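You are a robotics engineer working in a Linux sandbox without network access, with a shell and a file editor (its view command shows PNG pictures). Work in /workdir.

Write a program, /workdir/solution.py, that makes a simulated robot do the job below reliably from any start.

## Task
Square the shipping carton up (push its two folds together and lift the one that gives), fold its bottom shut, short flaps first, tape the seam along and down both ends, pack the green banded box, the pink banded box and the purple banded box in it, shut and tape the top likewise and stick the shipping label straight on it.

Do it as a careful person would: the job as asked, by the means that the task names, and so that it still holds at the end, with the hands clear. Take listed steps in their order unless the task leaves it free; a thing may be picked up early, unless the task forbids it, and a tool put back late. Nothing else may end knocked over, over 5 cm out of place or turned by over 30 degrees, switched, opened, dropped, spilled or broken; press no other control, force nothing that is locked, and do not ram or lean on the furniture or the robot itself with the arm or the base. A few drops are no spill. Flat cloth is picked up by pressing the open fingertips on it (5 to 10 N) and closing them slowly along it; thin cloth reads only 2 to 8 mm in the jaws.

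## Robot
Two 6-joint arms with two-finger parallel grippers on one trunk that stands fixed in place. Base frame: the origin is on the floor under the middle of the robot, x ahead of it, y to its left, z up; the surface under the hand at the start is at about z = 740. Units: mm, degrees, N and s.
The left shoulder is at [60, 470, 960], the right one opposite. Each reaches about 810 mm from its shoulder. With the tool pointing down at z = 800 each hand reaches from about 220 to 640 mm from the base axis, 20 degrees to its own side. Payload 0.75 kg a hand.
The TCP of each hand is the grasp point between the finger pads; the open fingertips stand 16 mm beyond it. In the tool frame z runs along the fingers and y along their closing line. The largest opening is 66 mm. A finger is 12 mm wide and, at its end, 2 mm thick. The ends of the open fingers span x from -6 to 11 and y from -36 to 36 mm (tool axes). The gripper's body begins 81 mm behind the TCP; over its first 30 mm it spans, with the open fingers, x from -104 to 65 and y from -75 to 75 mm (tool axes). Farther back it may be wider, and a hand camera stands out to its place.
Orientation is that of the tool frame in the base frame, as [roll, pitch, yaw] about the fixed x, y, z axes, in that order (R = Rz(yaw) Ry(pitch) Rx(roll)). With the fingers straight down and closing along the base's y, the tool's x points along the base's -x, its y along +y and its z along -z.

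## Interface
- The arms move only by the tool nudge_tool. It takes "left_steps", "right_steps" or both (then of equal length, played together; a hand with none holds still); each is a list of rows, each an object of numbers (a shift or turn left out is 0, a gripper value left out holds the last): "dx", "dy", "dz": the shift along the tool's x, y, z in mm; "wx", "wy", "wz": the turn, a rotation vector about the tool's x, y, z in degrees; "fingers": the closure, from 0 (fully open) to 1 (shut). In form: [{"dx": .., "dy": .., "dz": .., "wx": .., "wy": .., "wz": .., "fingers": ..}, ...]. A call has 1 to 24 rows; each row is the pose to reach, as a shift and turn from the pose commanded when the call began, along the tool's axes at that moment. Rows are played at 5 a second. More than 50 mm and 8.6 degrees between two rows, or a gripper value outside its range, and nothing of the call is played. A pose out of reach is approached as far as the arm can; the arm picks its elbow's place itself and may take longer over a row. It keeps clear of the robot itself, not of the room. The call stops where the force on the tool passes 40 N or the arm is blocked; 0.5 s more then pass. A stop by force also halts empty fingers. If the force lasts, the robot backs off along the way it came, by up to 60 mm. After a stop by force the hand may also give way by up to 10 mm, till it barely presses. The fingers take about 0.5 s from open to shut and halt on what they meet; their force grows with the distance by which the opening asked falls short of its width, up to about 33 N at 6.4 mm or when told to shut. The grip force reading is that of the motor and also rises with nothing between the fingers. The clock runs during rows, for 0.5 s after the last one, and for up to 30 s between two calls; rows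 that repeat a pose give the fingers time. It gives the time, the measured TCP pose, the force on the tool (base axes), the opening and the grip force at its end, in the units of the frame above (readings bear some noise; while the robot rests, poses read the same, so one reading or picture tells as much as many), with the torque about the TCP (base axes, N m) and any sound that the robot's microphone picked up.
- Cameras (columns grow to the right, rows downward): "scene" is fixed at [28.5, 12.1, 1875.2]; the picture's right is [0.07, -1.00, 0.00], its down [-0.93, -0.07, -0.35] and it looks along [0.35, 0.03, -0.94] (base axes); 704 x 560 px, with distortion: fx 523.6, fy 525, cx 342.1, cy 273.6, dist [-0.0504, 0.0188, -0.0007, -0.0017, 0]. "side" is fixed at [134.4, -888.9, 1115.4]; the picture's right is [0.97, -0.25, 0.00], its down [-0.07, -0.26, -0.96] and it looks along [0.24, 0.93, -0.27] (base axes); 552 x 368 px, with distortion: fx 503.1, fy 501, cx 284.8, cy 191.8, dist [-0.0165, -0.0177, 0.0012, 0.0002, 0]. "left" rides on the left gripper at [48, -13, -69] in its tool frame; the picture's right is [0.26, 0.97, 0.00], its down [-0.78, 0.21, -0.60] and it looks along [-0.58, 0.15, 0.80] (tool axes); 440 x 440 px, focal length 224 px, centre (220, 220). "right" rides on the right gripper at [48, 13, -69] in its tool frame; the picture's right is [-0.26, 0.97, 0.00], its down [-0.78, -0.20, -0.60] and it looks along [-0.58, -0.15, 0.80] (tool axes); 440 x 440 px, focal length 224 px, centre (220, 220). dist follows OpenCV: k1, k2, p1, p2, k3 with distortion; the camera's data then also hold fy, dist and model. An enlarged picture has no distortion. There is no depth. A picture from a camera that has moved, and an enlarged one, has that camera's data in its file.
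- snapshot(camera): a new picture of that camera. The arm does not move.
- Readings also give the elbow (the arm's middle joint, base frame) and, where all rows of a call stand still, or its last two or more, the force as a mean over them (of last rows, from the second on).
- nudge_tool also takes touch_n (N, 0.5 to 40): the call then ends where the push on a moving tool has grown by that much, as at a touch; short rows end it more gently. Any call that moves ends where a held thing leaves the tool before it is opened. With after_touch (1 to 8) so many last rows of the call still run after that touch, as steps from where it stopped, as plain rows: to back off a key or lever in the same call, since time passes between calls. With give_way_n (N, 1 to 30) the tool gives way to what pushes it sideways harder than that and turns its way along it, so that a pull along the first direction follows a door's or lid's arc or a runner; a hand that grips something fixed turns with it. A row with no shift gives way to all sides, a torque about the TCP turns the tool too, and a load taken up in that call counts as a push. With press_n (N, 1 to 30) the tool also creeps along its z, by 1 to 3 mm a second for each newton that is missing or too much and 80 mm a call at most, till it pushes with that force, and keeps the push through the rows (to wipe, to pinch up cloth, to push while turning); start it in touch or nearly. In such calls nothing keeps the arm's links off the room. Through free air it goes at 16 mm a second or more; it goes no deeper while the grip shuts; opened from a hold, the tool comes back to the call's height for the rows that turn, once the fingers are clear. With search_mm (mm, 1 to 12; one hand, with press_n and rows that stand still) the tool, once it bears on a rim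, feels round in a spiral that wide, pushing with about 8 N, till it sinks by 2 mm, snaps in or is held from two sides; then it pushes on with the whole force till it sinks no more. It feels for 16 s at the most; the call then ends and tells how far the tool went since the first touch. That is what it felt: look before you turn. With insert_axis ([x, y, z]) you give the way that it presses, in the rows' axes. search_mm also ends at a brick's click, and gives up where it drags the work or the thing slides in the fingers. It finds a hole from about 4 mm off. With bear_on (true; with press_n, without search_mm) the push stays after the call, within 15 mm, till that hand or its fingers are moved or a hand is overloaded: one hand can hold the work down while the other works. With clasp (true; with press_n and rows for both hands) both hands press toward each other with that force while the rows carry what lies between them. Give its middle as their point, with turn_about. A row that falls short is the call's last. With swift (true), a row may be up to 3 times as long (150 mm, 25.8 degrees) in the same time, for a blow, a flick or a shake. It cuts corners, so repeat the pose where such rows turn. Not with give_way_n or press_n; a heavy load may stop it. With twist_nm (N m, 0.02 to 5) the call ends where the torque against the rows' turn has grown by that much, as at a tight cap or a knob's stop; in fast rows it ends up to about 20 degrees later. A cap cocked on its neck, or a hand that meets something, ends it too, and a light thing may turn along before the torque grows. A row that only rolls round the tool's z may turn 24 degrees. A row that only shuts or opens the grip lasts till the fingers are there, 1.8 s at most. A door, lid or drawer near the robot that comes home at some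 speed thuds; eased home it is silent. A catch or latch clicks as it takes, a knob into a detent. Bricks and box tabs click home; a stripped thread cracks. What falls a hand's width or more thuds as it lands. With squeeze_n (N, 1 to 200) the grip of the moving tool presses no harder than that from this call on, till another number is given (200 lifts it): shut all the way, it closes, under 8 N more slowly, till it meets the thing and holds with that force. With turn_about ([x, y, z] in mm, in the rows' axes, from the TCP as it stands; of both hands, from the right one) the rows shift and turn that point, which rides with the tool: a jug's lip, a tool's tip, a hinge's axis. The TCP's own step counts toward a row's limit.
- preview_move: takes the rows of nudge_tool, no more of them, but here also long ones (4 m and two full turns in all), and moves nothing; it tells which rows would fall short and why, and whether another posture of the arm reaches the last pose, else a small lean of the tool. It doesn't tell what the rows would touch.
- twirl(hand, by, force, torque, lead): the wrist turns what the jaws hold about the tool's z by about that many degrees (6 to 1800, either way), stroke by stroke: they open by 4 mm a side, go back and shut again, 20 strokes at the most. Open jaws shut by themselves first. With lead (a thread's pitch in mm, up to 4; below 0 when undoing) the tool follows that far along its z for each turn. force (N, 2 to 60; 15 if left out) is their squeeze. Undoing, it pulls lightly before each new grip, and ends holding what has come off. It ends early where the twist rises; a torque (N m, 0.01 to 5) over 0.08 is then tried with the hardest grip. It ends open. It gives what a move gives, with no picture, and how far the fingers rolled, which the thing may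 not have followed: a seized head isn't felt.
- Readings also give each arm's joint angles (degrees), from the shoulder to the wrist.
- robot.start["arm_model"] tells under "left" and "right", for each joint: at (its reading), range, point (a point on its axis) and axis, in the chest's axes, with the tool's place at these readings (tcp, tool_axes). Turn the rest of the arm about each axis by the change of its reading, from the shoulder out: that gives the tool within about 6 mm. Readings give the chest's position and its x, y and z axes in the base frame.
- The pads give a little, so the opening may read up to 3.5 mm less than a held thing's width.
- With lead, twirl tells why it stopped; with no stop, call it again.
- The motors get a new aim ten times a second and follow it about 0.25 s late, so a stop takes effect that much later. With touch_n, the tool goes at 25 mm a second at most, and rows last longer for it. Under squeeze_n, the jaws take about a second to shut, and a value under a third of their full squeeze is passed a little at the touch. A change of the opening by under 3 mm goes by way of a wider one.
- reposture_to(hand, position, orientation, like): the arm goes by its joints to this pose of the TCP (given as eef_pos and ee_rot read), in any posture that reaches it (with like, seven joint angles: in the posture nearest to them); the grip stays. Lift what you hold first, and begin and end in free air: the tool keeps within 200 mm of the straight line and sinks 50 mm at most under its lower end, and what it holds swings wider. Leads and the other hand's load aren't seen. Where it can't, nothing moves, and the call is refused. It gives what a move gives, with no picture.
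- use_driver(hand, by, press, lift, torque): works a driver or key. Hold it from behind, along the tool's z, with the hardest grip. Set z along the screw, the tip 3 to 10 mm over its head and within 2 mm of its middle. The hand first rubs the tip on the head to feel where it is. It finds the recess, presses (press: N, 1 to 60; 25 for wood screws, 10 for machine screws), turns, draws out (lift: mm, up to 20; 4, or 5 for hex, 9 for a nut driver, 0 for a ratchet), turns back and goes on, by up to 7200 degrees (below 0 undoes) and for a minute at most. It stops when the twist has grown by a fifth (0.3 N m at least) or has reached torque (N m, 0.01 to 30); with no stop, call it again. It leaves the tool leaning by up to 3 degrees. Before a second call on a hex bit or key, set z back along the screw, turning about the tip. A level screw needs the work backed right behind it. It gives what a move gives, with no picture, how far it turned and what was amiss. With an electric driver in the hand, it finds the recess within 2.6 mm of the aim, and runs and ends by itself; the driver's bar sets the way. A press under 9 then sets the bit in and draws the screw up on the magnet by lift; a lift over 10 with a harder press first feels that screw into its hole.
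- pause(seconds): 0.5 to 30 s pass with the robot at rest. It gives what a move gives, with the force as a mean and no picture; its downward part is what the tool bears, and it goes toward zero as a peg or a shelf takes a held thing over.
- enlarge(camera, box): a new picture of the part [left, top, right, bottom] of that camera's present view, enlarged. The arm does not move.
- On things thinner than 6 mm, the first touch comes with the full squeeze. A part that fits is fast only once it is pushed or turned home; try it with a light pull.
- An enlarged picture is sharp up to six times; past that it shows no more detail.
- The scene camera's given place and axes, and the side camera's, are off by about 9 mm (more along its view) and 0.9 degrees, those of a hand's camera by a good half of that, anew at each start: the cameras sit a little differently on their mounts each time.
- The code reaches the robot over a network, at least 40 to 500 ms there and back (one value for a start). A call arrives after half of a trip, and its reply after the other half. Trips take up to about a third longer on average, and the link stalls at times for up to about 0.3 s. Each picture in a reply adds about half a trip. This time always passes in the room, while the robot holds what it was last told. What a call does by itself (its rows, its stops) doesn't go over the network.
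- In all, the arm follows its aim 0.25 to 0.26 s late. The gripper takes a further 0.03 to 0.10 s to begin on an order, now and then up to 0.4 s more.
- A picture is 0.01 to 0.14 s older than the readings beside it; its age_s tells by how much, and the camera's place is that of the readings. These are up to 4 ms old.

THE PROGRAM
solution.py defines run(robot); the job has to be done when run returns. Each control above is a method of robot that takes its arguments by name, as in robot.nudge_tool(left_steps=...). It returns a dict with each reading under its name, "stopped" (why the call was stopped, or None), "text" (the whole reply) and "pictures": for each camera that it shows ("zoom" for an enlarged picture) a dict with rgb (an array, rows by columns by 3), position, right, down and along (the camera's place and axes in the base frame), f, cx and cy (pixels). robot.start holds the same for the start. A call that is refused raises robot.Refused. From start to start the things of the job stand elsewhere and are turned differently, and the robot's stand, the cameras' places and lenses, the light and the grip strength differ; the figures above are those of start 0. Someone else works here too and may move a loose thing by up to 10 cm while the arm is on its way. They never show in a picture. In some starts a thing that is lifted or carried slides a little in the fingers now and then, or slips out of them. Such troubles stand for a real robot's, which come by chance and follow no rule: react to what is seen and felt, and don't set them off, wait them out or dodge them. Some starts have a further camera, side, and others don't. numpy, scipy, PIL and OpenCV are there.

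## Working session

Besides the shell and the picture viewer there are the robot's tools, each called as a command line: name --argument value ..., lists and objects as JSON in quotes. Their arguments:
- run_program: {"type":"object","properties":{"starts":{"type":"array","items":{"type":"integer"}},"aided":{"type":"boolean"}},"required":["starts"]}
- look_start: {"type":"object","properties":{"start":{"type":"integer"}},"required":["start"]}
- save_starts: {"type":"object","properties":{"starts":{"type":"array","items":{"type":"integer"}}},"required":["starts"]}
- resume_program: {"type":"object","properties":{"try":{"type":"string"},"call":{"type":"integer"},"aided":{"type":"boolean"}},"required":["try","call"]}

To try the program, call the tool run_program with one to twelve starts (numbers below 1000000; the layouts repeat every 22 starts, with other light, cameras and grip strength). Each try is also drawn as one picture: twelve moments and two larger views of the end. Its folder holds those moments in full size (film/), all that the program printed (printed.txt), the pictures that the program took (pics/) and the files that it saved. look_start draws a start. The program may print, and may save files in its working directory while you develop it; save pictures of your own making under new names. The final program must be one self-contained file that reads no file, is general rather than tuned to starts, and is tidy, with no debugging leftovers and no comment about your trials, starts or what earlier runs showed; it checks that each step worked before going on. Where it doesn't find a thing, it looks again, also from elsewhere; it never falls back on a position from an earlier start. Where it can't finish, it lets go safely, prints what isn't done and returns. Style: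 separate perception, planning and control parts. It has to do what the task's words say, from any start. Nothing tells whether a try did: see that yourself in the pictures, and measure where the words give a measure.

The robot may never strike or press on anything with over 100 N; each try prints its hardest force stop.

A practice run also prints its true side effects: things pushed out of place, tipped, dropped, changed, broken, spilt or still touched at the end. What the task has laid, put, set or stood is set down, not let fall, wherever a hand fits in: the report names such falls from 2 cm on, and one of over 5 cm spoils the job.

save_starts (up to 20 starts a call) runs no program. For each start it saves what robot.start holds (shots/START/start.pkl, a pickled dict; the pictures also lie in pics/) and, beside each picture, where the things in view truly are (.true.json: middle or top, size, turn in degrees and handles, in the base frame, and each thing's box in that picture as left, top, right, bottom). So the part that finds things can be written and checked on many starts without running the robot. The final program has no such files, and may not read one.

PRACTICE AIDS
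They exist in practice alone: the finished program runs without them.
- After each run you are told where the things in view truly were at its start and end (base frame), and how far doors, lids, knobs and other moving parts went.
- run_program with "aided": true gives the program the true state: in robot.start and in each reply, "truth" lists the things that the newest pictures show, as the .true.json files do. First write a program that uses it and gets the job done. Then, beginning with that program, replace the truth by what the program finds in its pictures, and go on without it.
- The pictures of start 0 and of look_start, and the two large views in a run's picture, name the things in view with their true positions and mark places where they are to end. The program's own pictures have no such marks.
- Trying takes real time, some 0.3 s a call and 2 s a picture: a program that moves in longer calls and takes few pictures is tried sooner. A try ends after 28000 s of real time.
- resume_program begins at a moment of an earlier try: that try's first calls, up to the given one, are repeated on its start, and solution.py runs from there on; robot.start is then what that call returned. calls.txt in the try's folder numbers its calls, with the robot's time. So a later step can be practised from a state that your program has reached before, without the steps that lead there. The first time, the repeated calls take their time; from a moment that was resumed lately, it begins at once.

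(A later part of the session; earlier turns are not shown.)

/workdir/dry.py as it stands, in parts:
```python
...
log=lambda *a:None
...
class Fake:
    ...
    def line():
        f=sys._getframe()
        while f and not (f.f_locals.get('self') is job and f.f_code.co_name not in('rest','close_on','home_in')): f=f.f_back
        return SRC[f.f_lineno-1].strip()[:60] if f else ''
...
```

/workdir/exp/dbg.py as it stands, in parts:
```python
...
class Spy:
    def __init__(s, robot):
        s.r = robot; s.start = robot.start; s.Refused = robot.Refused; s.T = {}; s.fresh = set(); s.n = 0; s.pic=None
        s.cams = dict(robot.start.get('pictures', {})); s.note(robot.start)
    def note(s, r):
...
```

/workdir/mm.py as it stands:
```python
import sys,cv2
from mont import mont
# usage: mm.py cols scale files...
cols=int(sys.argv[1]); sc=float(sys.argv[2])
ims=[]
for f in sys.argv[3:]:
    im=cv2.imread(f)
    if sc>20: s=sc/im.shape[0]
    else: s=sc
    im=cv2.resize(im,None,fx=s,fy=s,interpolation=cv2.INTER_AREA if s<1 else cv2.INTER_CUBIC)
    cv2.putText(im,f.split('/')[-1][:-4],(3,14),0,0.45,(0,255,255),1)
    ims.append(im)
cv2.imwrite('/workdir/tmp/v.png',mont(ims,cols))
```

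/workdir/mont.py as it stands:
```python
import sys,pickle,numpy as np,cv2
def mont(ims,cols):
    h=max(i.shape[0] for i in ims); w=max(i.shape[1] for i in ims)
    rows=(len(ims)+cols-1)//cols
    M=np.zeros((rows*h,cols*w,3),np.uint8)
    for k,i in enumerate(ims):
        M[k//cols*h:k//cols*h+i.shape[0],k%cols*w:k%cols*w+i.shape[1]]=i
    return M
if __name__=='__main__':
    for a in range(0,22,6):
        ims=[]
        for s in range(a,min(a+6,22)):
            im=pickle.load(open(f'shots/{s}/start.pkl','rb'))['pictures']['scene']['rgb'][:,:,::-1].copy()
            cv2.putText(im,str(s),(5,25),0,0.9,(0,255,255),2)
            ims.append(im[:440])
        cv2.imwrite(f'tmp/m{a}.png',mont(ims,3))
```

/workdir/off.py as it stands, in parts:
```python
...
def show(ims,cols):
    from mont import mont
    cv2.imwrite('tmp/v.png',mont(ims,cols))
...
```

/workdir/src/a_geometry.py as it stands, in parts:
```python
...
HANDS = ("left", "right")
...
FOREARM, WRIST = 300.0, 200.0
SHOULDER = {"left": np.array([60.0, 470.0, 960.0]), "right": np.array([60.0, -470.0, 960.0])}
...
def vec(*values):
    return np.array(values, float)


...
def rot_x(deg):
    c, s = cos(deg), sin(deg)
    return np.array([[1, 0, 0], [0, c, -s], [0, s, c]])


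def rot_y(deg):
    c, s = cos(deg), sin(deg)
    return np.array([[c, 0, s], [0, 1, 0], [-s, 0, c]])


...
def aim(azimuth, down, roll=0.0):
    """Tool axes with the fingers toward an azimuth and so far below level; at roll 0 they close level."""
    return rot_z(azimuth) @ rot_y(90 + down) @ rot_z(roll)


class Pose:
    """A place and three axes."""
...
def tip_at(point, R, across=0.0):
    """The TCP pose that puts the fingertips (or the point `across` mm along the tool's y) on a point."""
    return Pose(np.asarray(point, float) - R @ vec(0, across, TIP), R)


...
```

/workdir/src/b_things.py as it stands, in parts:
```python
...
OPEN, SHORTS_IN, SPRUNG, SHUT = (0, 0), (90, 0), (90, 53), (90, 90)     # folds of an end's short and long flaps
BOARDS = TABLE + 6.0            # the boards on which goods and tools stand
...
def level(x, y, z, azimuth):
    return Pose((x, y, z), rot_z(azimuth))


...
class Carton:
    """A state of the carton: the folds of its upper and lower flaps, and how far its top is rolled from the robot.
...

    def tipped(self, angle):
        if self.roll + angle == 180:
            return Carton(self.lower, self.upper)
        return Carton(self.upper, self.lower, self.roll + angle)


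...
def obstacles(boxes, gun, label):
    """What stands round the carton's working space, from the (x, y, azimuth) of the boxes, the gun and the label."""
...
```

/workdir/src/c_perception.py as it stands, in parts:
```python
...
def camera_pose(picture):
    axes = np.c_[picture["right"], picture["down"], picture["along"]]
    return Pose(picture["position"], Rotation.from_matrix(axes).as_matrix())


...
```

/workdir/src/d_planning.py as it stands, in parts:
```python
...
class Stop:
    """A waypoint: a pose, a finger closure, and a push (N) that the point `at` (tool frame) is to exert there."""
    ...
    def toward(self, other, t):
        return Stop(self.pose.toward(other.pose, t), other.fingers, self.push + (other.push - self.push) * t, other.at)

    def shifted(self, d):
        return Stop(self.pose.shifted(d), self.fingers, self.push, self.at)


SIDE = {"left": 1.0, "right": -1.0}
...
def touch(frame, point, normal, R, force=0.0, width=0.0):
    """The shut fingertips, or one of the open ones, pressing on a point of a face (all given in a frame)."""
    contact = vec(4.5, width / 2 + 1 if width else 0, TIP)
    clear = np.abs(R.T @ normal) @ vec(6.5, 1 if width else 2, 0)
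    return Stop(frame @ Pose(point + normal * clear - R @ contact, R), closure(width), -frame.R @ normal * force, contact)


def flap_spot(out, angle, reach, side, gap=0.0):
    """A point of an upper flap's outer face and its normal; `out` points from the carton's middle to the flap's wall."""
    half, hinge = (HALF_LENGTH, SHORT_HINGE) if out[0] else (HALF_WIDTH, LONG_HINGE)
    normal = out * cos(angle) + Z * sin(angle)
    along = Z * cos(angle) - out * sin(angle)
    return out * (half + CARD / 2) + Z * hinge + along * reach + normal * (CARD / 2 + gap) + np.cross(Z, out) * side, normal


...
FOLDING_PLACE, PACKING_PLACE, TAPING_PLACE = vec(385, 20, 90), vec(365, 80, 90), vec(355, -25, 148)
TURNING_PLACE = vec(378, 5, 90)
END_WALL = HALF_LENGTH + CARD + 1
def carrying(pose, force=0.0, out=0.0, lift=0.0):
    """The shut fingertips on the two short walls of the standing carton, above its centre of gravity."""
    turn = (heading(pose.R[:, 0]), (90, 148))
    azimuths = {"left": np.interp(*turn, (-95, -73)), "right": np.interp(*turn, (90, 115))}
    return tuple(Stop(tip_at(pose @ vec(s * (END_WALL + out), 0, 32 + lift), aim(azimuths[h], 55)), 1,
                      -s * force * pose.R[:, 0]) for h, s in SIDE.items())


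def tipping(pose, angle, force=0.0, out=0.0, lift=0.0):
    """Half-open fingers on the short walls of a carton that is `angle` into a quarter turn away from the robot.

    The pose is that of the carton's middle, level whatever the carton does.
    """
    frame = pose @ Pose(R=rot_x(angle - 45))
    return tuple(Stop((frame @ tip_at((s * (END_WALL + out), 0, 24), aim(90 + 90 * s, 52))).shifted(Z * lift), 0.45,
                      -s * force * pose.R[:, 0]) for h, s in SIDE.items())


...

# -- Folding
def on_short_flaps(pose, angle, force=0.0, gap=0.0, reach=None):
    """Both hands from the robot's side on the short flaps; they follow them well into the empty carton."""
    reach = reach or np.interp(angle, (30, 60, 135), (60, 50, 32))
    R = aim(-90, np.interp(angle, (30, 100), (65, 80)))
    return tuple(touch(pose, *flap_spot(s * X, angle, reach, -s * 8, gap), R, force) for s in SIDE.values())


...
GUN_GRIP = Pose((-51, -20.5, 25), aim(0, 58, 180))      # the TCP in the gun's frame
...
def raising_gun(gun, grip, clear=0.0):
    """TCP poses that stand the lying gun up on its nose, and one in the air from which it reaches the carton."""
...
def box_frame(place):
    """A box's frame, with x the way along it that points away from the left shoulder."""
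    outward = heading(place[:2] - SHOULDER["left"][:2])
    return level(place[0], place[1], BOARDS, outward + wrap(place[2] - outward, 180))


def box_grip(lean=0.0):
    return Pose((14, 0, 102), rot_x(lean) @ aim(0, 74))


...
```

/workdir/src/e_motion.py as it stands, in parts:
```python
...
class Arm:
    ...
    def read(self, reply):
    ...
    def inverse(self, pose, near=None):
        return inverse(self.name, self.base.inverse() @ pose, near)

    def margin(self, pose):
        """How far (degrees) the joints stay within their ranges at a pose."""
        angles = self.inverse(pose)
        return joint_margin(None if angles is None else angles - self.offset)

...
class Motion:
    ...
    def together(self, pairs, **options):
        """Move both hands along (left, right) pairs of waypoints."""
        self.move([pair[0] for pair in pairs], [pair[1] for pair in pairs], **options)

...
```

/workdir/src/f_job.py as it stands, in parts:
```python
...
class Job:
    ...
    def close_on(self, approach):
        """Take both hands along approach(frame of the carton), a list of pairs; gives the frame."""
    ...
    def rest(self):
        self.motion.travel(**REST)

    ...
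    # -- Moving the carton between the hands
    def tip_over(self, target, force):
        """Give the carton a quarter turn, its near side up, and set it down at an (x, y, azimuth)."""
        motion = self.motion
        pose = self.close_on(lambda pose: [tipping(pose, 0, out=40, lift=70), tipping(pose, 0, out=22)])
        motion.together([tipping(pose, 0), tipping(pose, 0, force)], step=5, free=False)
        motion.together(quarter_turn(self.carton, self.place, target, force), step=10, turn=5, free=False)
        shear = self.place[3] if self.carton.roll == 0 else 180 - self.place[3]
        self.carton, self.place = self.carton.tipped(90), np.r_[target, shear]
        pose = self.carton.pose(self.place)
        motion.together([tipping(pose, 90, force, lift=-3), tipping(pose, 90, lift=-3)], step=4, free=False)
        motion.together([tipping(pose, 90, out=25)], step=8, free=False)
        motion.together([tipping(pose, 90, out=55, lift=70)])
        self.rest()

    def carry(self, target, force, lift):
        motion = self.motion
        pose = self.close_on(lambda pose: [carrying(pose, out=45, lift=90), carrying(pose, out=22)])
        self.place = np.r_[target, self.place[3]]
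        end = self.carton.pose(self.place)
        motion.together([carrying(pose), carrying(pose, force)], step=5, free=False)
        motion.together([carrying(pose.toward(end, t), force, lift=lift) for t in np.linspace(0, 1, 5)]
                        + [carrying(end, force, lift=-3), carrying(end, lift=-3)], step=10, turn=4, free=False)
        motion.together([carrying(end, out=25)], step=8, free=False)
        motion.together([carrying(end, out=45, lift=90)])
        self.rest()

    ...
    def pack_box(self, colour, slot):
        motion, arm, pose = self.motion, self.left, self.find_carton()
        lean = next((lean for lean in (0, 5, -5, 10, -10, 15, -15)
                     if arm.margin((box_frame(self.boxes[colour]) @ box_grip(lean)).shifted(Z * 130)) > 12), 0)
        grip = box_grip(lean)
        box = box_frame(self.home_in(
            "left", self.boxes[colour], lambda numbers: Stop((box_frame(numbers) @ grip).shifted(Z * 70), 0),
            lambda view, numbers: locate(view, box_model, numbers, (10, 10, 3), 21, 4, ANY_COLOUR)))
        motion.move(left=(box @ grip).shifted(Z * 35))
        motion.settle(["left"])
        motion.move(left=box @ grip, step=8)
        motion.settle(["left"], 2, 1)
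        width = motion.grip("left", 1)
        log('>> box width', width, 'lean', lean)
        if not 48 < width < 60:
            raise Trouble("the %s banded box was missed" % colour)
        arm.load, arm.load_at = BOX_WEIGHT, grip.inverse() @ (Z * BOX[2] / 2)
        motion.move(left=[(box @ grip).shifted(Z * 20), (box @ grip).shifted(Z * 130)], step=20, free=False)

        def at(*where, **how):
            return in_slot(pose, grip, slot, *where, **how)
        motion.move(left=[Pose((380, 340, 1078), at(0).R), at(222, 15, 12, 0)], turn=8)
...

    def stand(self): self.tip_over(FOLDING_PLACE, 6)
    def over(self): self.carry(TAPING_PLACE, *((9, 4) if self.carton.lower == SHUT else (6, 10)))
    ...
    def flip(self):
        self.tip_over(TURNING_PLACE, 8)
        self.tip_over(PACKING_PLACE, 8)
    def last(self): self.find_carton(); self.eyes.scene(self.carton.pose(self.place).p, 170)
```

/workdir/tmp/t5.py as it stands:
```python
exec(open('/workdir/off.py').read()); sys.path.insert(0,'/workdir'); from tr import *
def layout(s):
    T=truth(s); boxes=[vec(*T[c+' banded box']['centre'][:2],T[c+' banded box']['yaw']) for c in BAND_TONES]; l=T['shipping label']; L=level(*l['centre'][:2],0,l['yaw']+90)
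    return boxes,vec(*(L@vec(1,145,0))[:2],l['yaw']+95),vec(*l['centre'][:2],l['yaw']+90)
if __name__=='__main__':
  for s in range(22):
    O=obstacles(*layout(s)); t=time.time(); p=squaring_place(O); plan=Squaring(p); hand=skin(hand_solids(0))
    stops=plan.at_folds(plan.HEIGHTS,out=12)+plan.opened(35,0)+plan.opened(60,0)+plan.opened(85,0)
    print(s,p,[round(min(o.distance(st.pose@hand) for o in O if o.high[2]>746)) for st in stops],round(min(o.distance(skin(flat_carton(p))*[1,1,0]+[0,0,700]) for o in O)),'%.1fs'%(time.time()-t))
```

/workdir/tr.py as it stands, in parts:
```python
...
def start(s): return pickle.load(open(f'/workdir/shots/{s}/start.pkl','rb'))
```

```bash
cd /workdir && cat > tmp/t7.py <<'EOF'
exec(open('/workdir/off.py').read())
def tip2(pose,angle,out,lift,pitch,off=45,z=24):
    frame = pose @ Pose(R=rot_x(angle - off))
    return [(frame @ tip_at((s * (END_WALL + out), 0, z), aim(90 + 90 * s, pitch))).shifted(Z * lift) for h, s in SIDE.items()]
for pitch in (52,40,30):
  for off in (45,30):
    print('pitch',pitch,'off',off)
    for ang,z,out,lift in ((0,826,40,70),(0,826,0,0),(45,920,0,0),(90,888,0,0),(90,888,55,70)):
        P=tip2(level(378,5,z,90),ang,out,lift,pitch,off)
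        print(ang,out,*[(inverse(h,p).round().astype(int),round(np.linalg.norm(p.p-200*p.R[:,2]-SHOULDER[h]))) if inverse(h,p) is not None else None for h,p in zip(HANDS,P)])
EOF
python3 tmp/t7.py
```

```text
pitch 52 off 45
0 40 (array([ 43,  -2, 141, 165,  16, 133]), 257) (array([ 44,  -1, 140, 170,  16, 130]), 264)
0 0 (array([  49,   16,  137, -178,   30,  121]), 275) (array([  50,   17,  136, -176,   29,  119]), 283)
45 0 (array([ 33,  10, 106,  43,  50, -81]), 410) (array([ 34,  11, 105,  42,  49, -80]), 415)
90 0 (array([ 25,  38,  79,  52,  89, -63]), 505) (array([ 26,  39,  77,  53,  88, -62]), 509)
90 55 (array([ 19,  29,  80,  50,  98, -61]), 499) (array([ 20,  29,  79,  51,  97, -60]), 502)
pitch 52 off 30
0 40 (array([  37,   -2,  133,   76,   15, -133]), 296) (array([  39,   -1,  132,   75,   14, -131]), 302)
0 0 (array([ 43,  13, 131, 135,  15, 171]), 305) (array([ 45,  14, 129, 136,  14, 171]), 312)
45 0 (array([ 29,  18,  96,  45,  65, -74]), 448) (array([ 31,  18,  95,  44,  65, -73]), 452)
90 0 (array([ 23,  47,  70,  58, 100, -54]), 529) (array([ 24,  48,  68,  58,  99, -53]), 533)
90 55 (array([ 17,  37,  74,  56, 107, -52]), 518) (array([ 18,  38,  73,  57, 107, -51]), 521)
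pitch 40 off 45
0 40 (array([ 34,   2, 143, 136,  34, 154]), 249) (array([ 36,   3, 142, 138,  33, 153]), 255)
0 0 (array([ 41,  20, 139, 156,  43, 137]), 269) (array([ 42,  21, 137, 157,  42, 137]), 275)
45 0 (array([  29,   10,  113,   63,   49, -102]), 383) (array([  30,   11,  112,   63,   48, -101]), 388)
90 0 (array([ 22,  35,  90,  63,  82, -72]), 469) (array([ 23,  35,  89,  63,  81, -71]), 473)
90 55 (array([ 15,  25,  92,  59,  90, -68]), 463) (array([ 17,  25,  91,  60,  90, -67]), 466)
pitch 40 off 30
0 40 (array([  30,    2,  136,  102,   31, -164]), 283) (array([  32,    3,  135,  103,   30, -164]), 288)
0 0 (array([ 36,  17, 133, 129,  33, 170]), 294) (array([ 38,  18, 132, 131,  32, 170]), 300)
45 0 (array([ 26,  16, 104,  60,  62, -89]), 417) (array([ 27,  17, 103,  60,  61, -88]), 422)
90 0 (array([ 21,  42,  83,  66,  91, -62]), 491) (array([ 22,  43,  82,  67,  90, -61]), 495)
90 55 (array([ 15,  32,  86,  63,  99, -58]), 481) (array([ 16,  33,  85,  64,  98, -57]), 484)
pitch 30 off 45
0 40 (array([ 27,   8, 142, 125,  49, 157]), 253) (array([ 29,   9, 141, 127,  48, 157]), 258)
0 0 (array([ 34,  25, 137, 141,  55, 142]), 275) (array([ 36,  26, 136, 143,  54, 143]), 281)
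45 0 (array([  26,   12,  117,   79,   53, -118]), 365) (array([  27,   13,  116,   80,   52, -118]), 369)
90 0 (array([ 20,  33,  98,  73,  78, -81]), 440) (array([ 22,  33,  97,  74,  77, -80]), 443)
90 55 (array([ 13,  23, 100,  68,  86, -74]), 433) (array([ 15,  23, 100,  69,  85, -74]), 435)
pitch 30 off 30
0 40 (array([  24,    7,  136,  107,   46, -174]), 281) (array([  26,    8,  135,  108,   45, -174]), 285)
0 0 (array([ 31,  23, 133, 125,  48, 168]), 296) (array([ 33,  23, 132, 126,  47, 169]), 301)
45 0 (array([  24,   17,  110,   74,   62, -102]), 394) (array([  25,   18,  109,   74,   61, -101]), 398)
90 0 (array([ 20,  39,  93,  75,  85, -69]), 459) (array([ 21,  40,  92,  75,  85, -68]), 462)
90 55 (array([ 13,  29,  96,  70,  93, -63]), 448) (array([ 14,  29,  95,  71,  92, -63]), 450)
```

```bash
cd /workdir && cat > tmp/t7.py <<'EOF'
exec(open('/workdir/off.py').read())
def tip2(pose,angle,out,lift,pitch,off=45,z=34):
    frame = pose @ Pose(R=rot_x(angle - off))
    return [(frame @ tip_at((s * (END_WALL + out), 0, z), aim(90 + 90 * s, pitch))).shifted(Z * lift) for h, s in SIDE.items()]
for pitch in (52,44,35):
  for off in (25,15,5):
    print('pitch',pitch,'off',off)
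    for ang,z,out,lift,y in ((0,826,40,70,35),(0,826,0,0,35),(0,888,40,70,5),(90,888,0,0,5),(90,806,0,0,80)):
        P=tip2(level(378,y,z,90),ang,out,lift,pitch,off)
        print(ang,out,*[(inverse(h,p).round().astype(int)[3:].tolist(),round(np.linalg.norm(p.p-200*p.R[:,2]-SHOULDER[h]))) if inverse(h,p) is not None else None for h,p in zip(HANDS,P)])
EOF
python3 tmp/t7.py
```

```text
pitch 52 off 25
0 40 ([61, 24, -119], 295) ([52, 18, -102], 334)
0 0 ([102, 17, -157], 296) ([97, 10, -145], 343)
0 40 ([38, 30, -90], 340) ([36, 29, -87], 345)
90 0 ([60, 104, -49], 544) ([61, 104, -48], 548)
90 0 ([53, 103, -64], 525) ([65, 99, -43], 586)
pitch 52 off 15
0 40 ([51, 36, -105], 327) ([46, 30, -92], 362)
0 0 ([70, 25, -123], 325) ([63, 21, -107], 368)
0 40 ([38, 42, -86], 369) ([37, 41, -84], 374)
90 0 ([65, 110, -42], 556) ([66, 110, -41], 560)
90 0 ([57, 110, -57], 542) ([72, 106, -31], 601)
pitch 52 off 5
0 40 ([47, 47, -97], 358) ([44, 42, -86], 391)
0 0 ([58, 36, -106], 356) ([54, 32, -94], 395)
0 40 ([39, 53, -82], 398) ([39, 53, -80], 403)
90 0 ([71, 115, -35], 564) ([72, 114, -34], 568)
90 0 ([61, 116, -49], 555) None
pitch 44 off 25
0 40 ([81, 32, -142], 286) ([83, 23, -136], 320)
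0 0 ([112, 29, -171], 288) ([118, 21, -169], 331)
0 40 ([60, 32, -114], 325) ([60, 31, -113], 330)
90 0 ([65, 98, -54], 519) ([65, 97, -53], 523)
90 0 ([58, 98, -68], 503) ([69, 91, -51], 560)
pitch 44 off 15
0 40 ([67, 40, -123], 315) ([67, 32, -115], 347)
0 0 ([89, 32, -144], 315) ([89, 26, -136], 355)
0 40 ([54, 42, -103], 354) ([54, 41, -101], 358)
90 0 ([69, 103, -47], 530) ([70, 102, -46], 533)
90 0 ([61, 104, -61], 519) ([74, 97, -43], 575)
pitch 44 off 5
0 40 ([60, 49, -111], 344) ([60, 42, -102], 374)
0 0 ([74, 40, -124], 343) ([74, 34, -115], 380)
0 40 ([52, 52, -94], 381) ([52, 51, -93], 385)
90 0 ([73, 107, -41], 537) ([74, 107, -40], 541)
90 0 ([64, 109, -53], 532) ([79, 102, -34], 586)
pitch 35 off 25
0 40 ([92, 43, -157], 280) ([100, 34, -156], 310)
0 0 ([114, 42, -179], 285) ([122, 35, -177], 324)
0 40 ([79, 40, -135], 314) ([80, 38, -134], 318)
90 0 ([71, 91, -60], 489) ([72, 91, -59], 493)
90 0 ([65, 93, -73], 478) ([76, 84, -59], 531)
pitch 35 off 15
0 40 ([81, 48, -139], 306) ([86, 39, -135], 334)
0 0 ([99, 43, -158], 308) ([105, 36, -154], 344)
0 40 ([71, 47, -120], 339) ([71, 45, -119], 342)
90 0 ([74, 96, -53], 499) ([75, 95, -52], 502)
90 0 ([66, 98, -65], 492) ([79, 90, -51], 544)
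pitch 35 off 5
0 40 ([73, 54, -125], 332) ([77, 46, -120], 358)
0 0 ([87, 47, -140], 333) ([91, 41, -134], 367)
0 40 ([66, 54, -109], 363) ([66, 53, -108], 367)
90 0 ([77, 100, -46], 506) ([78, 99, -45], 509)
90 0 ([69, 103, -57], 503) ([83, 94, -43], 554)
```

```bash
cd /workdir && python3 - <<'EOF'
p='src/d_planning.py'; s=open(p).read()
a=s.index('def tipping('); b=s.index('# -- Folding')
s=s[:a]+'''class Turn:
    """A way to turn the carton about its length, with half-open fingers on a spot of each short wall.

    The stages tell the angle turned, the height of the carton's middle and the hands' pitch about their fingertips.
    """

    def __init__(self, roll, spot, stages):
        self.roll, self.spot, self.stages = roll, spot, stages

    def hands(self, pose, stage, force=0.0, out=0.0, lift=0.0):
        """`pose` is the level frame at the carton's middle."""
        angle, _, pitch = self.stages[stage]
        frame = pose.shifted(Z * lift) @ Pose(R=rot_x(angle))
        return tuple(Stop(frame @ tip_at((s * (END_WALL + out), *self.spot), rot_x(self.roll) @ aim(90 + 90 * s, pitch)),
                          0.45, -s * force * pose.R[:, 0]) for s in SIDE.values())

    def path(self, start, end, force):
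        poses = [start.toward(end, (angle / self.stages[-1][0]) ** 2) for angle, _, _ in self.stages]
        return [self.hands(pose, k, force, lift=self.stages[k][1] - pose.p[2]) for k, pose in enumerate(poses)]


STAND_UP = Turn(-20, (36, 36), ((0, 840, 46), (15, 876, 46), (30, 904, 46), (60, 928, 46), (90, 903, 46)))
TURN_OVER = Turn(180, (0, -18), ((0, 914, -35), (-10, 935, -33), (-45, 935, -25), (-90, 935, 0), (-135, 935, 25),
                                 (-150, 935, 31), (-170, 870, 40), (-180, 826, 55)))


'''+s[b:]
s=s.replace("TURNING_PLACE = vec(378, 5, 90)","TURNING_PLACE = vec(375, 25, 90)")
open(p,'w').write(s)
p='src/b_things.py'; s=open(p).read()
a=s.index('\n    def tipped('); b=s.index('\n\nSLEEVE')
s=s[:a]+s[b:]
open(p,'w').write(s)
p='src/f_job.py'; s=open(p).read()
a=s.index('    def tip_over('); b=s.index('    def carry(')
s=s[:a]+'''    def turn(self, turn, after, target, force):
        """Turn the carton between the hands into another state and set it down at an (x, y, azimuth)."""
        motion = self.motion
        pose = self.close_on(lambda pose: [turn.hands(pose, 0, out=45, lift=110), turn.hands(pose, 0, out=22)])
        self.carton, self.place = after, np.r_[target, 180 - self.place[3]]
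        end = after.pose(self.place)
        motion.together([turn.hands(pose, 0), turn.hands(pose, 0, force)], step=5, free=False)
        motion.together(turn.path(pose, end, force), step=10, turn=5, free=False)
        motion.together([turn.hands(end, -1, force, lift=-3), turn.hands(end, -1, lift=-3)], step=4, free=False)
        motion.together([turn.hands(end, -1, out=25)], step=8, free=False)
        motion.together([turn.hands(end, -1, out=45, lift=130)])
        self.rest()

'''+s[b:]
s=s.replace("self.tip_over(FOLDING_PLACE, 6)","self.turn(STAND_UP, Carton(OPEN, OPEN), FOLDING_PLACE, 7)")
s=s.replace('''
        self.tip_over(TURNING_PLACE, 8)
        self.tip_over(PACKING_PLACE, 8)''',''' self.turn(TURN_OVER, Carton(OPEN, SHUT), PACKING_PLACE, 8)''')
open(p,'w').write(s)
EOF
time python3 dry.py 14 0
```

```text
start r slack n2 6@14 20@0 | 
lay_out drag obst-2 n1 -4@0 | met = motion.bear(**named(on_flat(self.place, 7))).values()
stand r q5 n1 10@0 | motion.together(turn.path(pose, end, force), step=10, turn=5
fold_bottom_shorts hands n2 0@0 0@14 | motion.together([on_short_flaps(pose, angle, 1, reach=34) fo
fold_bottom_longs l carton n2 5@0 5@14 | motion.together([shifted(clear, along * 150 + Z * 30, along 
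fold_bottom_longs r carton n2 5@0 5@14 | motion.together([shifted(clear, along * 150 + Z * 30, along 
over r slack n2 13@0 13@14 | motion.together([carrying(end, out=45, lift=90)])
back r slack n2 13@0 13@14 | pose = self.close_on(lambda pose: [carrying(pose, out=45, li
pack l carton n2 -2@0 -2@14 | motion.move(left=[back, back.shifted(Z * 120)], step=12)
pack l slack n2 6@0 18@14 | motion.move(left=[(box @ grip).shifted(Z * 20), (box @ grip)
fold_top l carton n2 -1@0 -1@14 | motion.together([shifted(clear, along * 150 + Z * 30, along 
fold_top r carton n2 -1@0 -1@14 | motion.together([shifted(clear, along * 150 + Z * 30, along 
over2 l q5 n2 8@0 8@14 | motion.together([carrying(end, out=25)], step=8, free=False)
take_label r q5 n2 0@14 1@0 | motion.move(right=motion.sweep("right", tip_at((450, -380, 9
stick_label r slack n2 21@0 21@14 | motion.move(right=pinching(spot, -100, 16, 25, 16), step=4, 
real	0m21.373s
user	0m41.224s
sys	0m0.252s
```

```bash
cd /workdir && cat > tmp/t7.py <<'EOF'
exec(open('/workdir/off.py').read())
for h,s,azs in (('left',1,(-95,-85,-73,-60,-50)),('right',-1,(100,115,125,135))):
 for az in azs:
  for d in (45,55,65):
    o=[]
    for z in (806,888):
      for out,lift in ((0,0),(25,0),(40,70)):
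        pose=level(355,-25,z,148); p=tip_at(pose@vec(s*(END_WALL+out),0,32+lift),aim(az,d)); q=inverse(h,p)
        o.append('%3d/%3d'%(q[4],np.linalg.norm(p.p-200*p.R[:,2]-SHOULDER[h])) if q is not None else '   x   ')
    print(h,az,d,*o)
EOF
python3 tmp/t7.py
```

```text
left -95 45  27/344  26/321  28/322  32/361  30/339  37/356
left -95 55  26/369  24/347  31/352  36/390  34/369  45/389
left -95 65  33/398  30/376  40/384  46/421  44/401  55/422
left -85 45  19/329  18/307  17/309  22/346  20/325  28/344
left -85 55  18/358  16/336  25/342  30/379  28/359  39/380
left -85 65  28/390  26/369  37/377  42/414  40/394  52/416
left -73 45  10/319  11/298   5/301  10/337   8/317  21/337
left -73 55  10/350   7/329  20/336  24/372  23/352  36/375
left -73 65  25/385  23/365  35/374  39/409  38/390  50/412
left -60 45  10/319  12/299  10/303  10/336  11/318  23/339
left -60 55  10/350   9/330  21/338  24/372  23/353  37/376
left -60 65  25/385  23/365  35/375  39/409  38/390  51/413
left -50 45  17/326  19/308  21/313  19/344  21/326  31/348
left -50 55  16/355  16/337  27/345  28/377  28/359  41/382
left -50 65  27/389  26/370  38/379  41/412  40/394  53/417
right 100 45  54/485  57/498  65/515  61/497  64/509  74/537
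right 100 55  54/497  57/508  67/528  63/512  66/524  78/553
right 100 65  57/512  60/522  71/543  68/530  71/540  84/570
right 115 45  69/524  72/537  81/554  77/535  80/548  90/574
right 115 55  67/528  70/540  80/559  77/543  80/554  92/583
right 115 65  67/534  70/545  81/565  78/552  81/562  96/591
right 125 45  79/551  83/564  92/580  87/561  91/574 104/600
right 125 55  76/549  80/561  91/580  86/564  90/575 106/603
right 125 65  74/550  78/561  89/581  86/567  89/577    x   
right 135 45  91/577  95/589 109/605  99/587 105/599    x   
right 135 55  86/571  90/582 103/601  96/584 101/596    x   
right 135 65  82/566  85/576  99/596  94/582  98/592    x   
```

```bash
cd /workdir && python3 - <<'EOF'
p='src/d_planning.py'; s=open(p).read()
s=s.replace('''    azimuths = {"left": np.interp(*turn, (-95, -73)), "right": np.interp(*turn, (90, 115))}
    return tuple(Stop(tip_at(pose @ vec(s * (END_WALL + out), 0, 32 + lift), aim(azimuths[h], 55)), 1,
                      -s * force * pose.R[:, 0]) for h, s in SIDE.items())''','''    axes = {"left": aim(np.interp(*turn, (-90, -52)), 61), "right": aim(np.interp(*turn, (90, 113)), 53)}
    return tuple(Stop(tip_at(pose @ vec(s * (END_WALL + out), 0, 32 + lift), axes[h]), 1, -s * force * pose.R[:, 0])
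                 for h, s in SIDE.items())''')
s=s.replace("STAND_UP = Turn(-20,","STAND_UP = Turn(-14,")
s=s.replace('''    R = aim(-90, np.interp(angle, (30, 100), (65, 80)))
    return tuple(touch(pose, *flap_spot(s * X, angle, reach, -s * 8, gap), R, force) for s in SIDE.values())''','''    R, spread = aim(-90, np.interp(angle, (30, 100), (65, 80))), np.interp(angle, (95, 135), (8, 0))
    return tuple(touch(pose, *flap_spot(s * X, angle, reach, -s * 8, gap), rot_y(s * spread) @ R, force)
                 for s in SIDE.values())''')
open(p,'w').write(s)
p='src/f_job.py'; s=open(p).read()
s=s.replace("carrying(pose, out=45, lift=90)","carrying(pose, out=38, lift=55)").replace("carrying(end, out=45, lift=90)","carrying(end, out=38, lift=55)")
s=s.replace('''        lean = next((lean for lean in (0, 5, -5, 10, -10, 15, -15)
                     if arm.margin((box_frame(self.boxes[colour]) @ box_grip(lean)).shifted(Z * 130)) > 12), 0)
        grip = box_grip(lean)
''','''        grip = box_grip(self.boxes[colour])
''').replace("log('>> box width', width, 'lean', lean)","log('>> box width', width)")
open(p,'w').write(s)
p='src/d_planning.py'; s=open(p).read()
s=s.replace('''def box_grip(lean=0.0):
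    return Pose((14, 0, 102), rot_x(lean) @ aim(0, 74))
''','''def box_grip(place):
    """The TCP in a box's frame; for a far box the hand leans toward the shoulder."""
    def strain(lean):
        grip = Pose((14, 0, 102), rot_x(lean) @ aim(0, 74))
        wrist = box_frame(place) @ grip @ (Z * -WRIST) + Z * 130
        return max(np.linalg.norm(wrist - SHOULDER["left"]), 578) + 0.1 * abs(lean), grip
    return min(map(strain, range(-10, 11, 2)), key=lambda option: option[0])[1]
''')
open(p,'w').write(s)
EOF
time python3 dry.py
```

```text
start r slack n14 2@4 4@3 6@7 6@14 | 
lay_out drag obst-2 n12 -43@20 -26@11 -21@17 -20@8 | motion.together([shifted(pair, *met) for pair in dragging(se
lay_out drag obst-5 n5 -7@20 -5@17 -3@11 -2@8 | motion.together([shifted(pair, *met) for pair in dragging(se
lay_out drag obst-6 n5 -9@20 -5@17 -2@11 -1@8 | motion.together([shifted(pair, *met) for pair in dragging(se
lay_out drag obst-8 n1 0@8 | motion.together([shifted(pair, *met) for pair in dragging(se
square l obst-11 n3 3@17 4@8 5@3 | met = motion.bear(**named(plan.beside_folds(8)))
square l obst-13 n1 5@5 | met = motion.bear(**named(plan.beside_folds(8)))
square r obst-2 n12 -7@2 -7@3 -7@6 -7@9 | met = motion.bear(**named(plan.beside_folds(8)))
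square r obst-4 n5 4@2 4@3 4@5 4@13 | met = motion.bear(**named(plan.beside_folds(8)))
square r obst-6 n1 3@2 | outcome = self.raise_fold(plan, wanted)
square r obst-7 n8 1@2 4@3 4@5 4@9 | met = motion.bear(**named(plan.beside_folds(8)))
stand l q5 n1 11@10 | motion.together(turn.path(pose, end, force), step=10, turn=5
stand r margin n1 2@8 | pose = self.close_on(lambda pose: [turn.hands(pose, 0, out=4
stand r q5 n1 4@8 | motion.together(turn.path(pose, end, force), step=10, turn=5
stand r slack n1 16@10 | motion.together(turn.path(pose, end, force), step=10, turn=5
fold_bottom_longs l carton n22 5@0 5@1 5@2 5@3 | motion.together([shifted(clear, along * 150 + Z * 30, along 
fold_bottom_longs r carton n22 5@0 5@1 5@2 5@3 | motion.together([shifted(clear, along * 150 + Z * 30, along 
take_gun r q5 n3 7@20 9@10 12@1 | motion.move(right=pivot[1:], step=12, turn=4, free=False)
put_gun_back r obst-1 n1 4@10 | motion.move(right=back, step=12)
put_gun_back r q5 n3 7@20 9@10 12@1 | motion.move(right=pivot[::-1], step=12, turn=4, free=False)
flip l obst-11 n4 -7@3 -7@8 -7@20 -6@9 | motion.together([turn.hands(end, -1, out=25)], step=8, free=
flip l obst-13 n3 -5@2 0@5 4@15 | motion.together([turn.hands(end, -1, out=25)], step=8, free=
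pack TROUBLE the left arm cannot reach [658. 355. 978.] n1 0@18 | 
pack l carton n22 -2@0 -2@1 -2@2 -2@3 | motion.move(left=[back, back.shifted(Z * 120)], step=12)
pack l slack n22 3@16 3@21 6@0 14@18 | motion.move(left=[at(190, 15, 12, 0), at(185, 15, -8, 0), at
pack l wall n8 -19@19 -12@13 -7@2 -7@7 | motion.move(left=(box @ grip).shifted(Z * 35))
fold_top l carton n21 -1@0 -1@1 -1@2 -1@3 | motion.together([shifted(clear, along * 150 + Z * 30, along 
fold_top r carton n21 -1@0 -1@1 -1@2 -1@3 | motion.together([shifted(clear, along * 150 + Z * 30, along 
take_gun2 r q5 n3 7@20 9@10 12@1 | motion.move(right=pivot[1:], step=12, turn=4, free=False)
put_gun_back2 r obst-1 n1 4@10 | motion.move(right=back, step=12)
put_gun_back2 r q5 n3 7@20 9@10 12@1 | motion.move(right=pivot[::-1], step=12, turn=4, free=False)
take_label r q5 n21 0@2 0@3 0@6 0@9 | motion.move(right=motion.sweep("right", before.shifted(label
stick_label r slack n21 21@0 21@1 21@2 21@3 | motion.move(right=pinching(spot, -100, 16, 25, 16), step=4, 
real	3m57.300s
user	7m26.751s
sys	0m0.951s
```

```bash
cd /workdir && python3 mm.py 2 480 shots/19/pics/000_scene.png shots/13/pics/000_scene.png shots/20/pics/000_scene.png shots/2/pics/000_scene.png; cat > tmp/t7.py <<'EOF'
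exec(open('/workdir/tmp/t5.py').read().split("if __name__")[0])
for s in (20,10,1,14,3,6):
    b,g,l=layout(s); G=level(g[0],g[1],BOARDS,g[2]); pv,air=raising_gun(G,GUN_GRIP); q=None; o=[]
    for p in pv+[air]: q=inverse('right',p,q); o.append('%d,%d,%d'%tuple(q[3:]))
    print(s,g.round(),*o)
EOF
python3 tmp/t7.py
```

```text
20 [ 399. -264.   19.] -148,15,-16 -210,-12,46 -187,-32,26 -181,-51,26 -175,-68,29 -169,-83,34 -161,-95,41 -142,-91,77
10 [ 380. -262.   18.] -143,18,-17 -217,-12,55 -188,-32,30 -181,-51,27 -175,-67,30 -169,-82,34 -161,-95,41 -142,-91,77
1 [ 514. -272.    5.] -87,12,-71 -25,21,-133 -8,38,-147 -1,54,-150 4,70,-149 10,83,-147 16,94,-144 36,93,-107
14 [ 414. -272.    5.] -112,18,-36 -40,18,-109 -11,34,-138 -1,51,-145 4,67,-147 10,81,-146 16,94,-144 36,93,-107
3 [ 416. -258.   -2.] -91,22,-46 -40,23,-99 -13,36,-128 -1,52,-139 5,67,-143 11,81,-145 16,94,-144 36,93,-108
6 [ 449. -254.    5.] -100,16,-50 -34,20,-116 -10,36,-138 -1,53,-145 4,68,-146 10,82,-145 17,94,-142 36,92,-105
```

View /workdir/tmp/v.png

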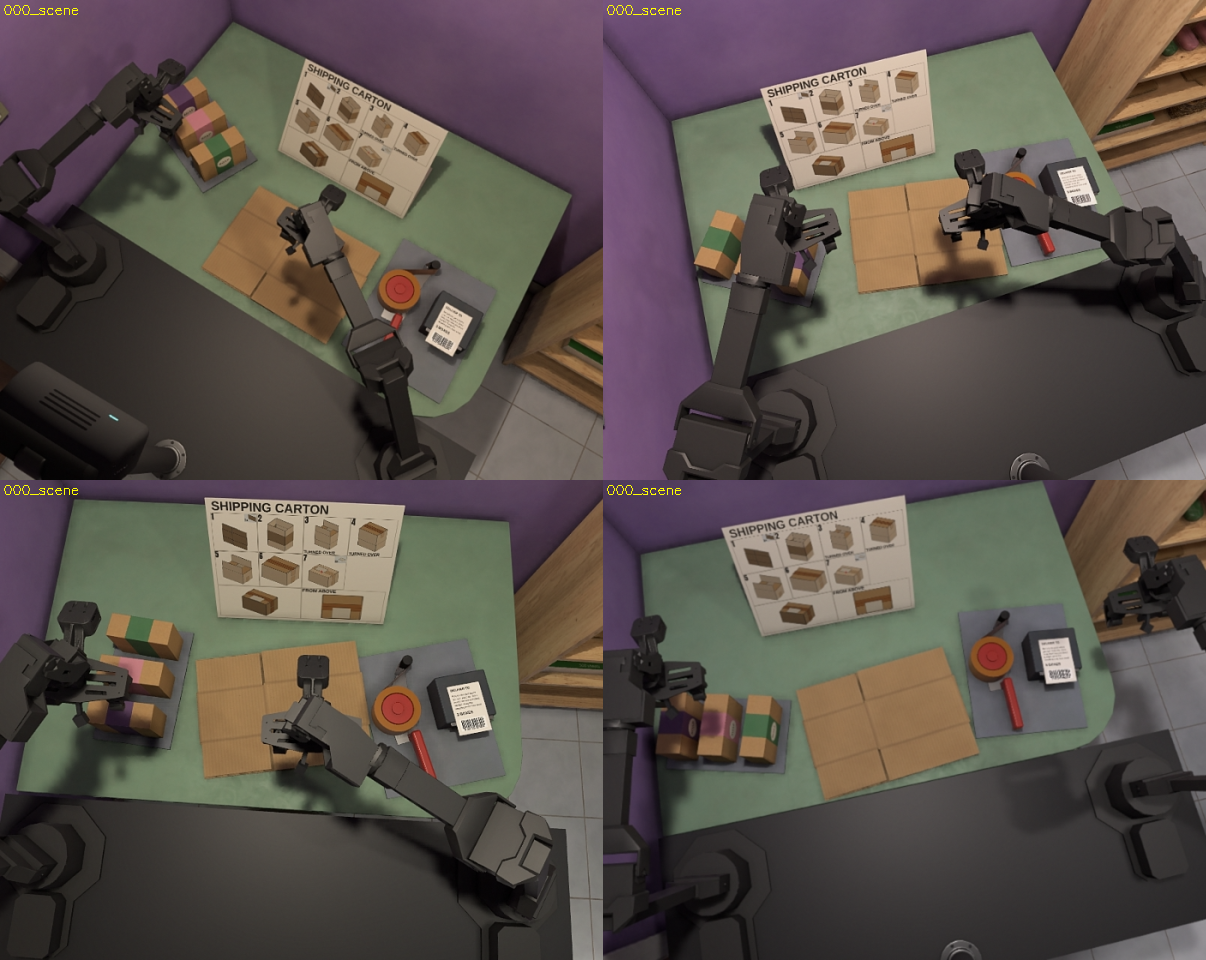

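```bash
cd /workdir && cat > tmp/t8.py <<'EOF'
exec(open('/workdir/tmp/t5.py').read().split("if __name__")[0])
ims=[]
for s in map(int,sys.argv[1:]):
    c=start(s)['pictures']['scene']; P=camera_pose(c); xs,ys=np.meshgrid(np.arange(800,150,-2.),np.arange(720,-560,-2.),indexing='ij')
    W=np.stack([xs,ys,xs*0+744],-1).reshape(-1,3); L=(W-P.p)@P.R
    uv=cv2.projectPoints(L,np.zeros(3),np.zeros(3),np.array([[c.get('fx',c['f']),0,c['cx']-.5],[0,c.get('fy',c['f']),c['cy']-.5],[0,0,1]]),np.array(c.get('dist',[0]*5),float))[0].reshape(*xs.shape,2).astype('f')
    im=cv2.remap(c['rgb'][...,::-1].copy(),uv,None,cv2.INTER_CUBIC); im=cv2.convertScaleAbs(im,alpha=1.4)
    px=lambda p:(int((720-p[1])/2),int((800-p[0])/2))
    for o in obstacles(*layout(s)):
        if o.high[2]==BOARDS: cv2.polylines(im,[np.array([px(o.pose@vec(x,y,0)) for x,y in((o.low[0],o.low[1]),(o.low[0],o.high[1]),(o.high[0],o.high[1]),(o.high[0],o.low[1]))])],True,(0,255,255))
    cv2.line(im,px((800,620)),px((150,620)),(0,0,255)); cv2.putText(im,str(s),(5,15),0,.5,(255,255,0)); ims.append(im)
show(ims,2)
EOF
python3 tmp/t8.py 19 13 2 7 20 17
```

```text
(no output)
```

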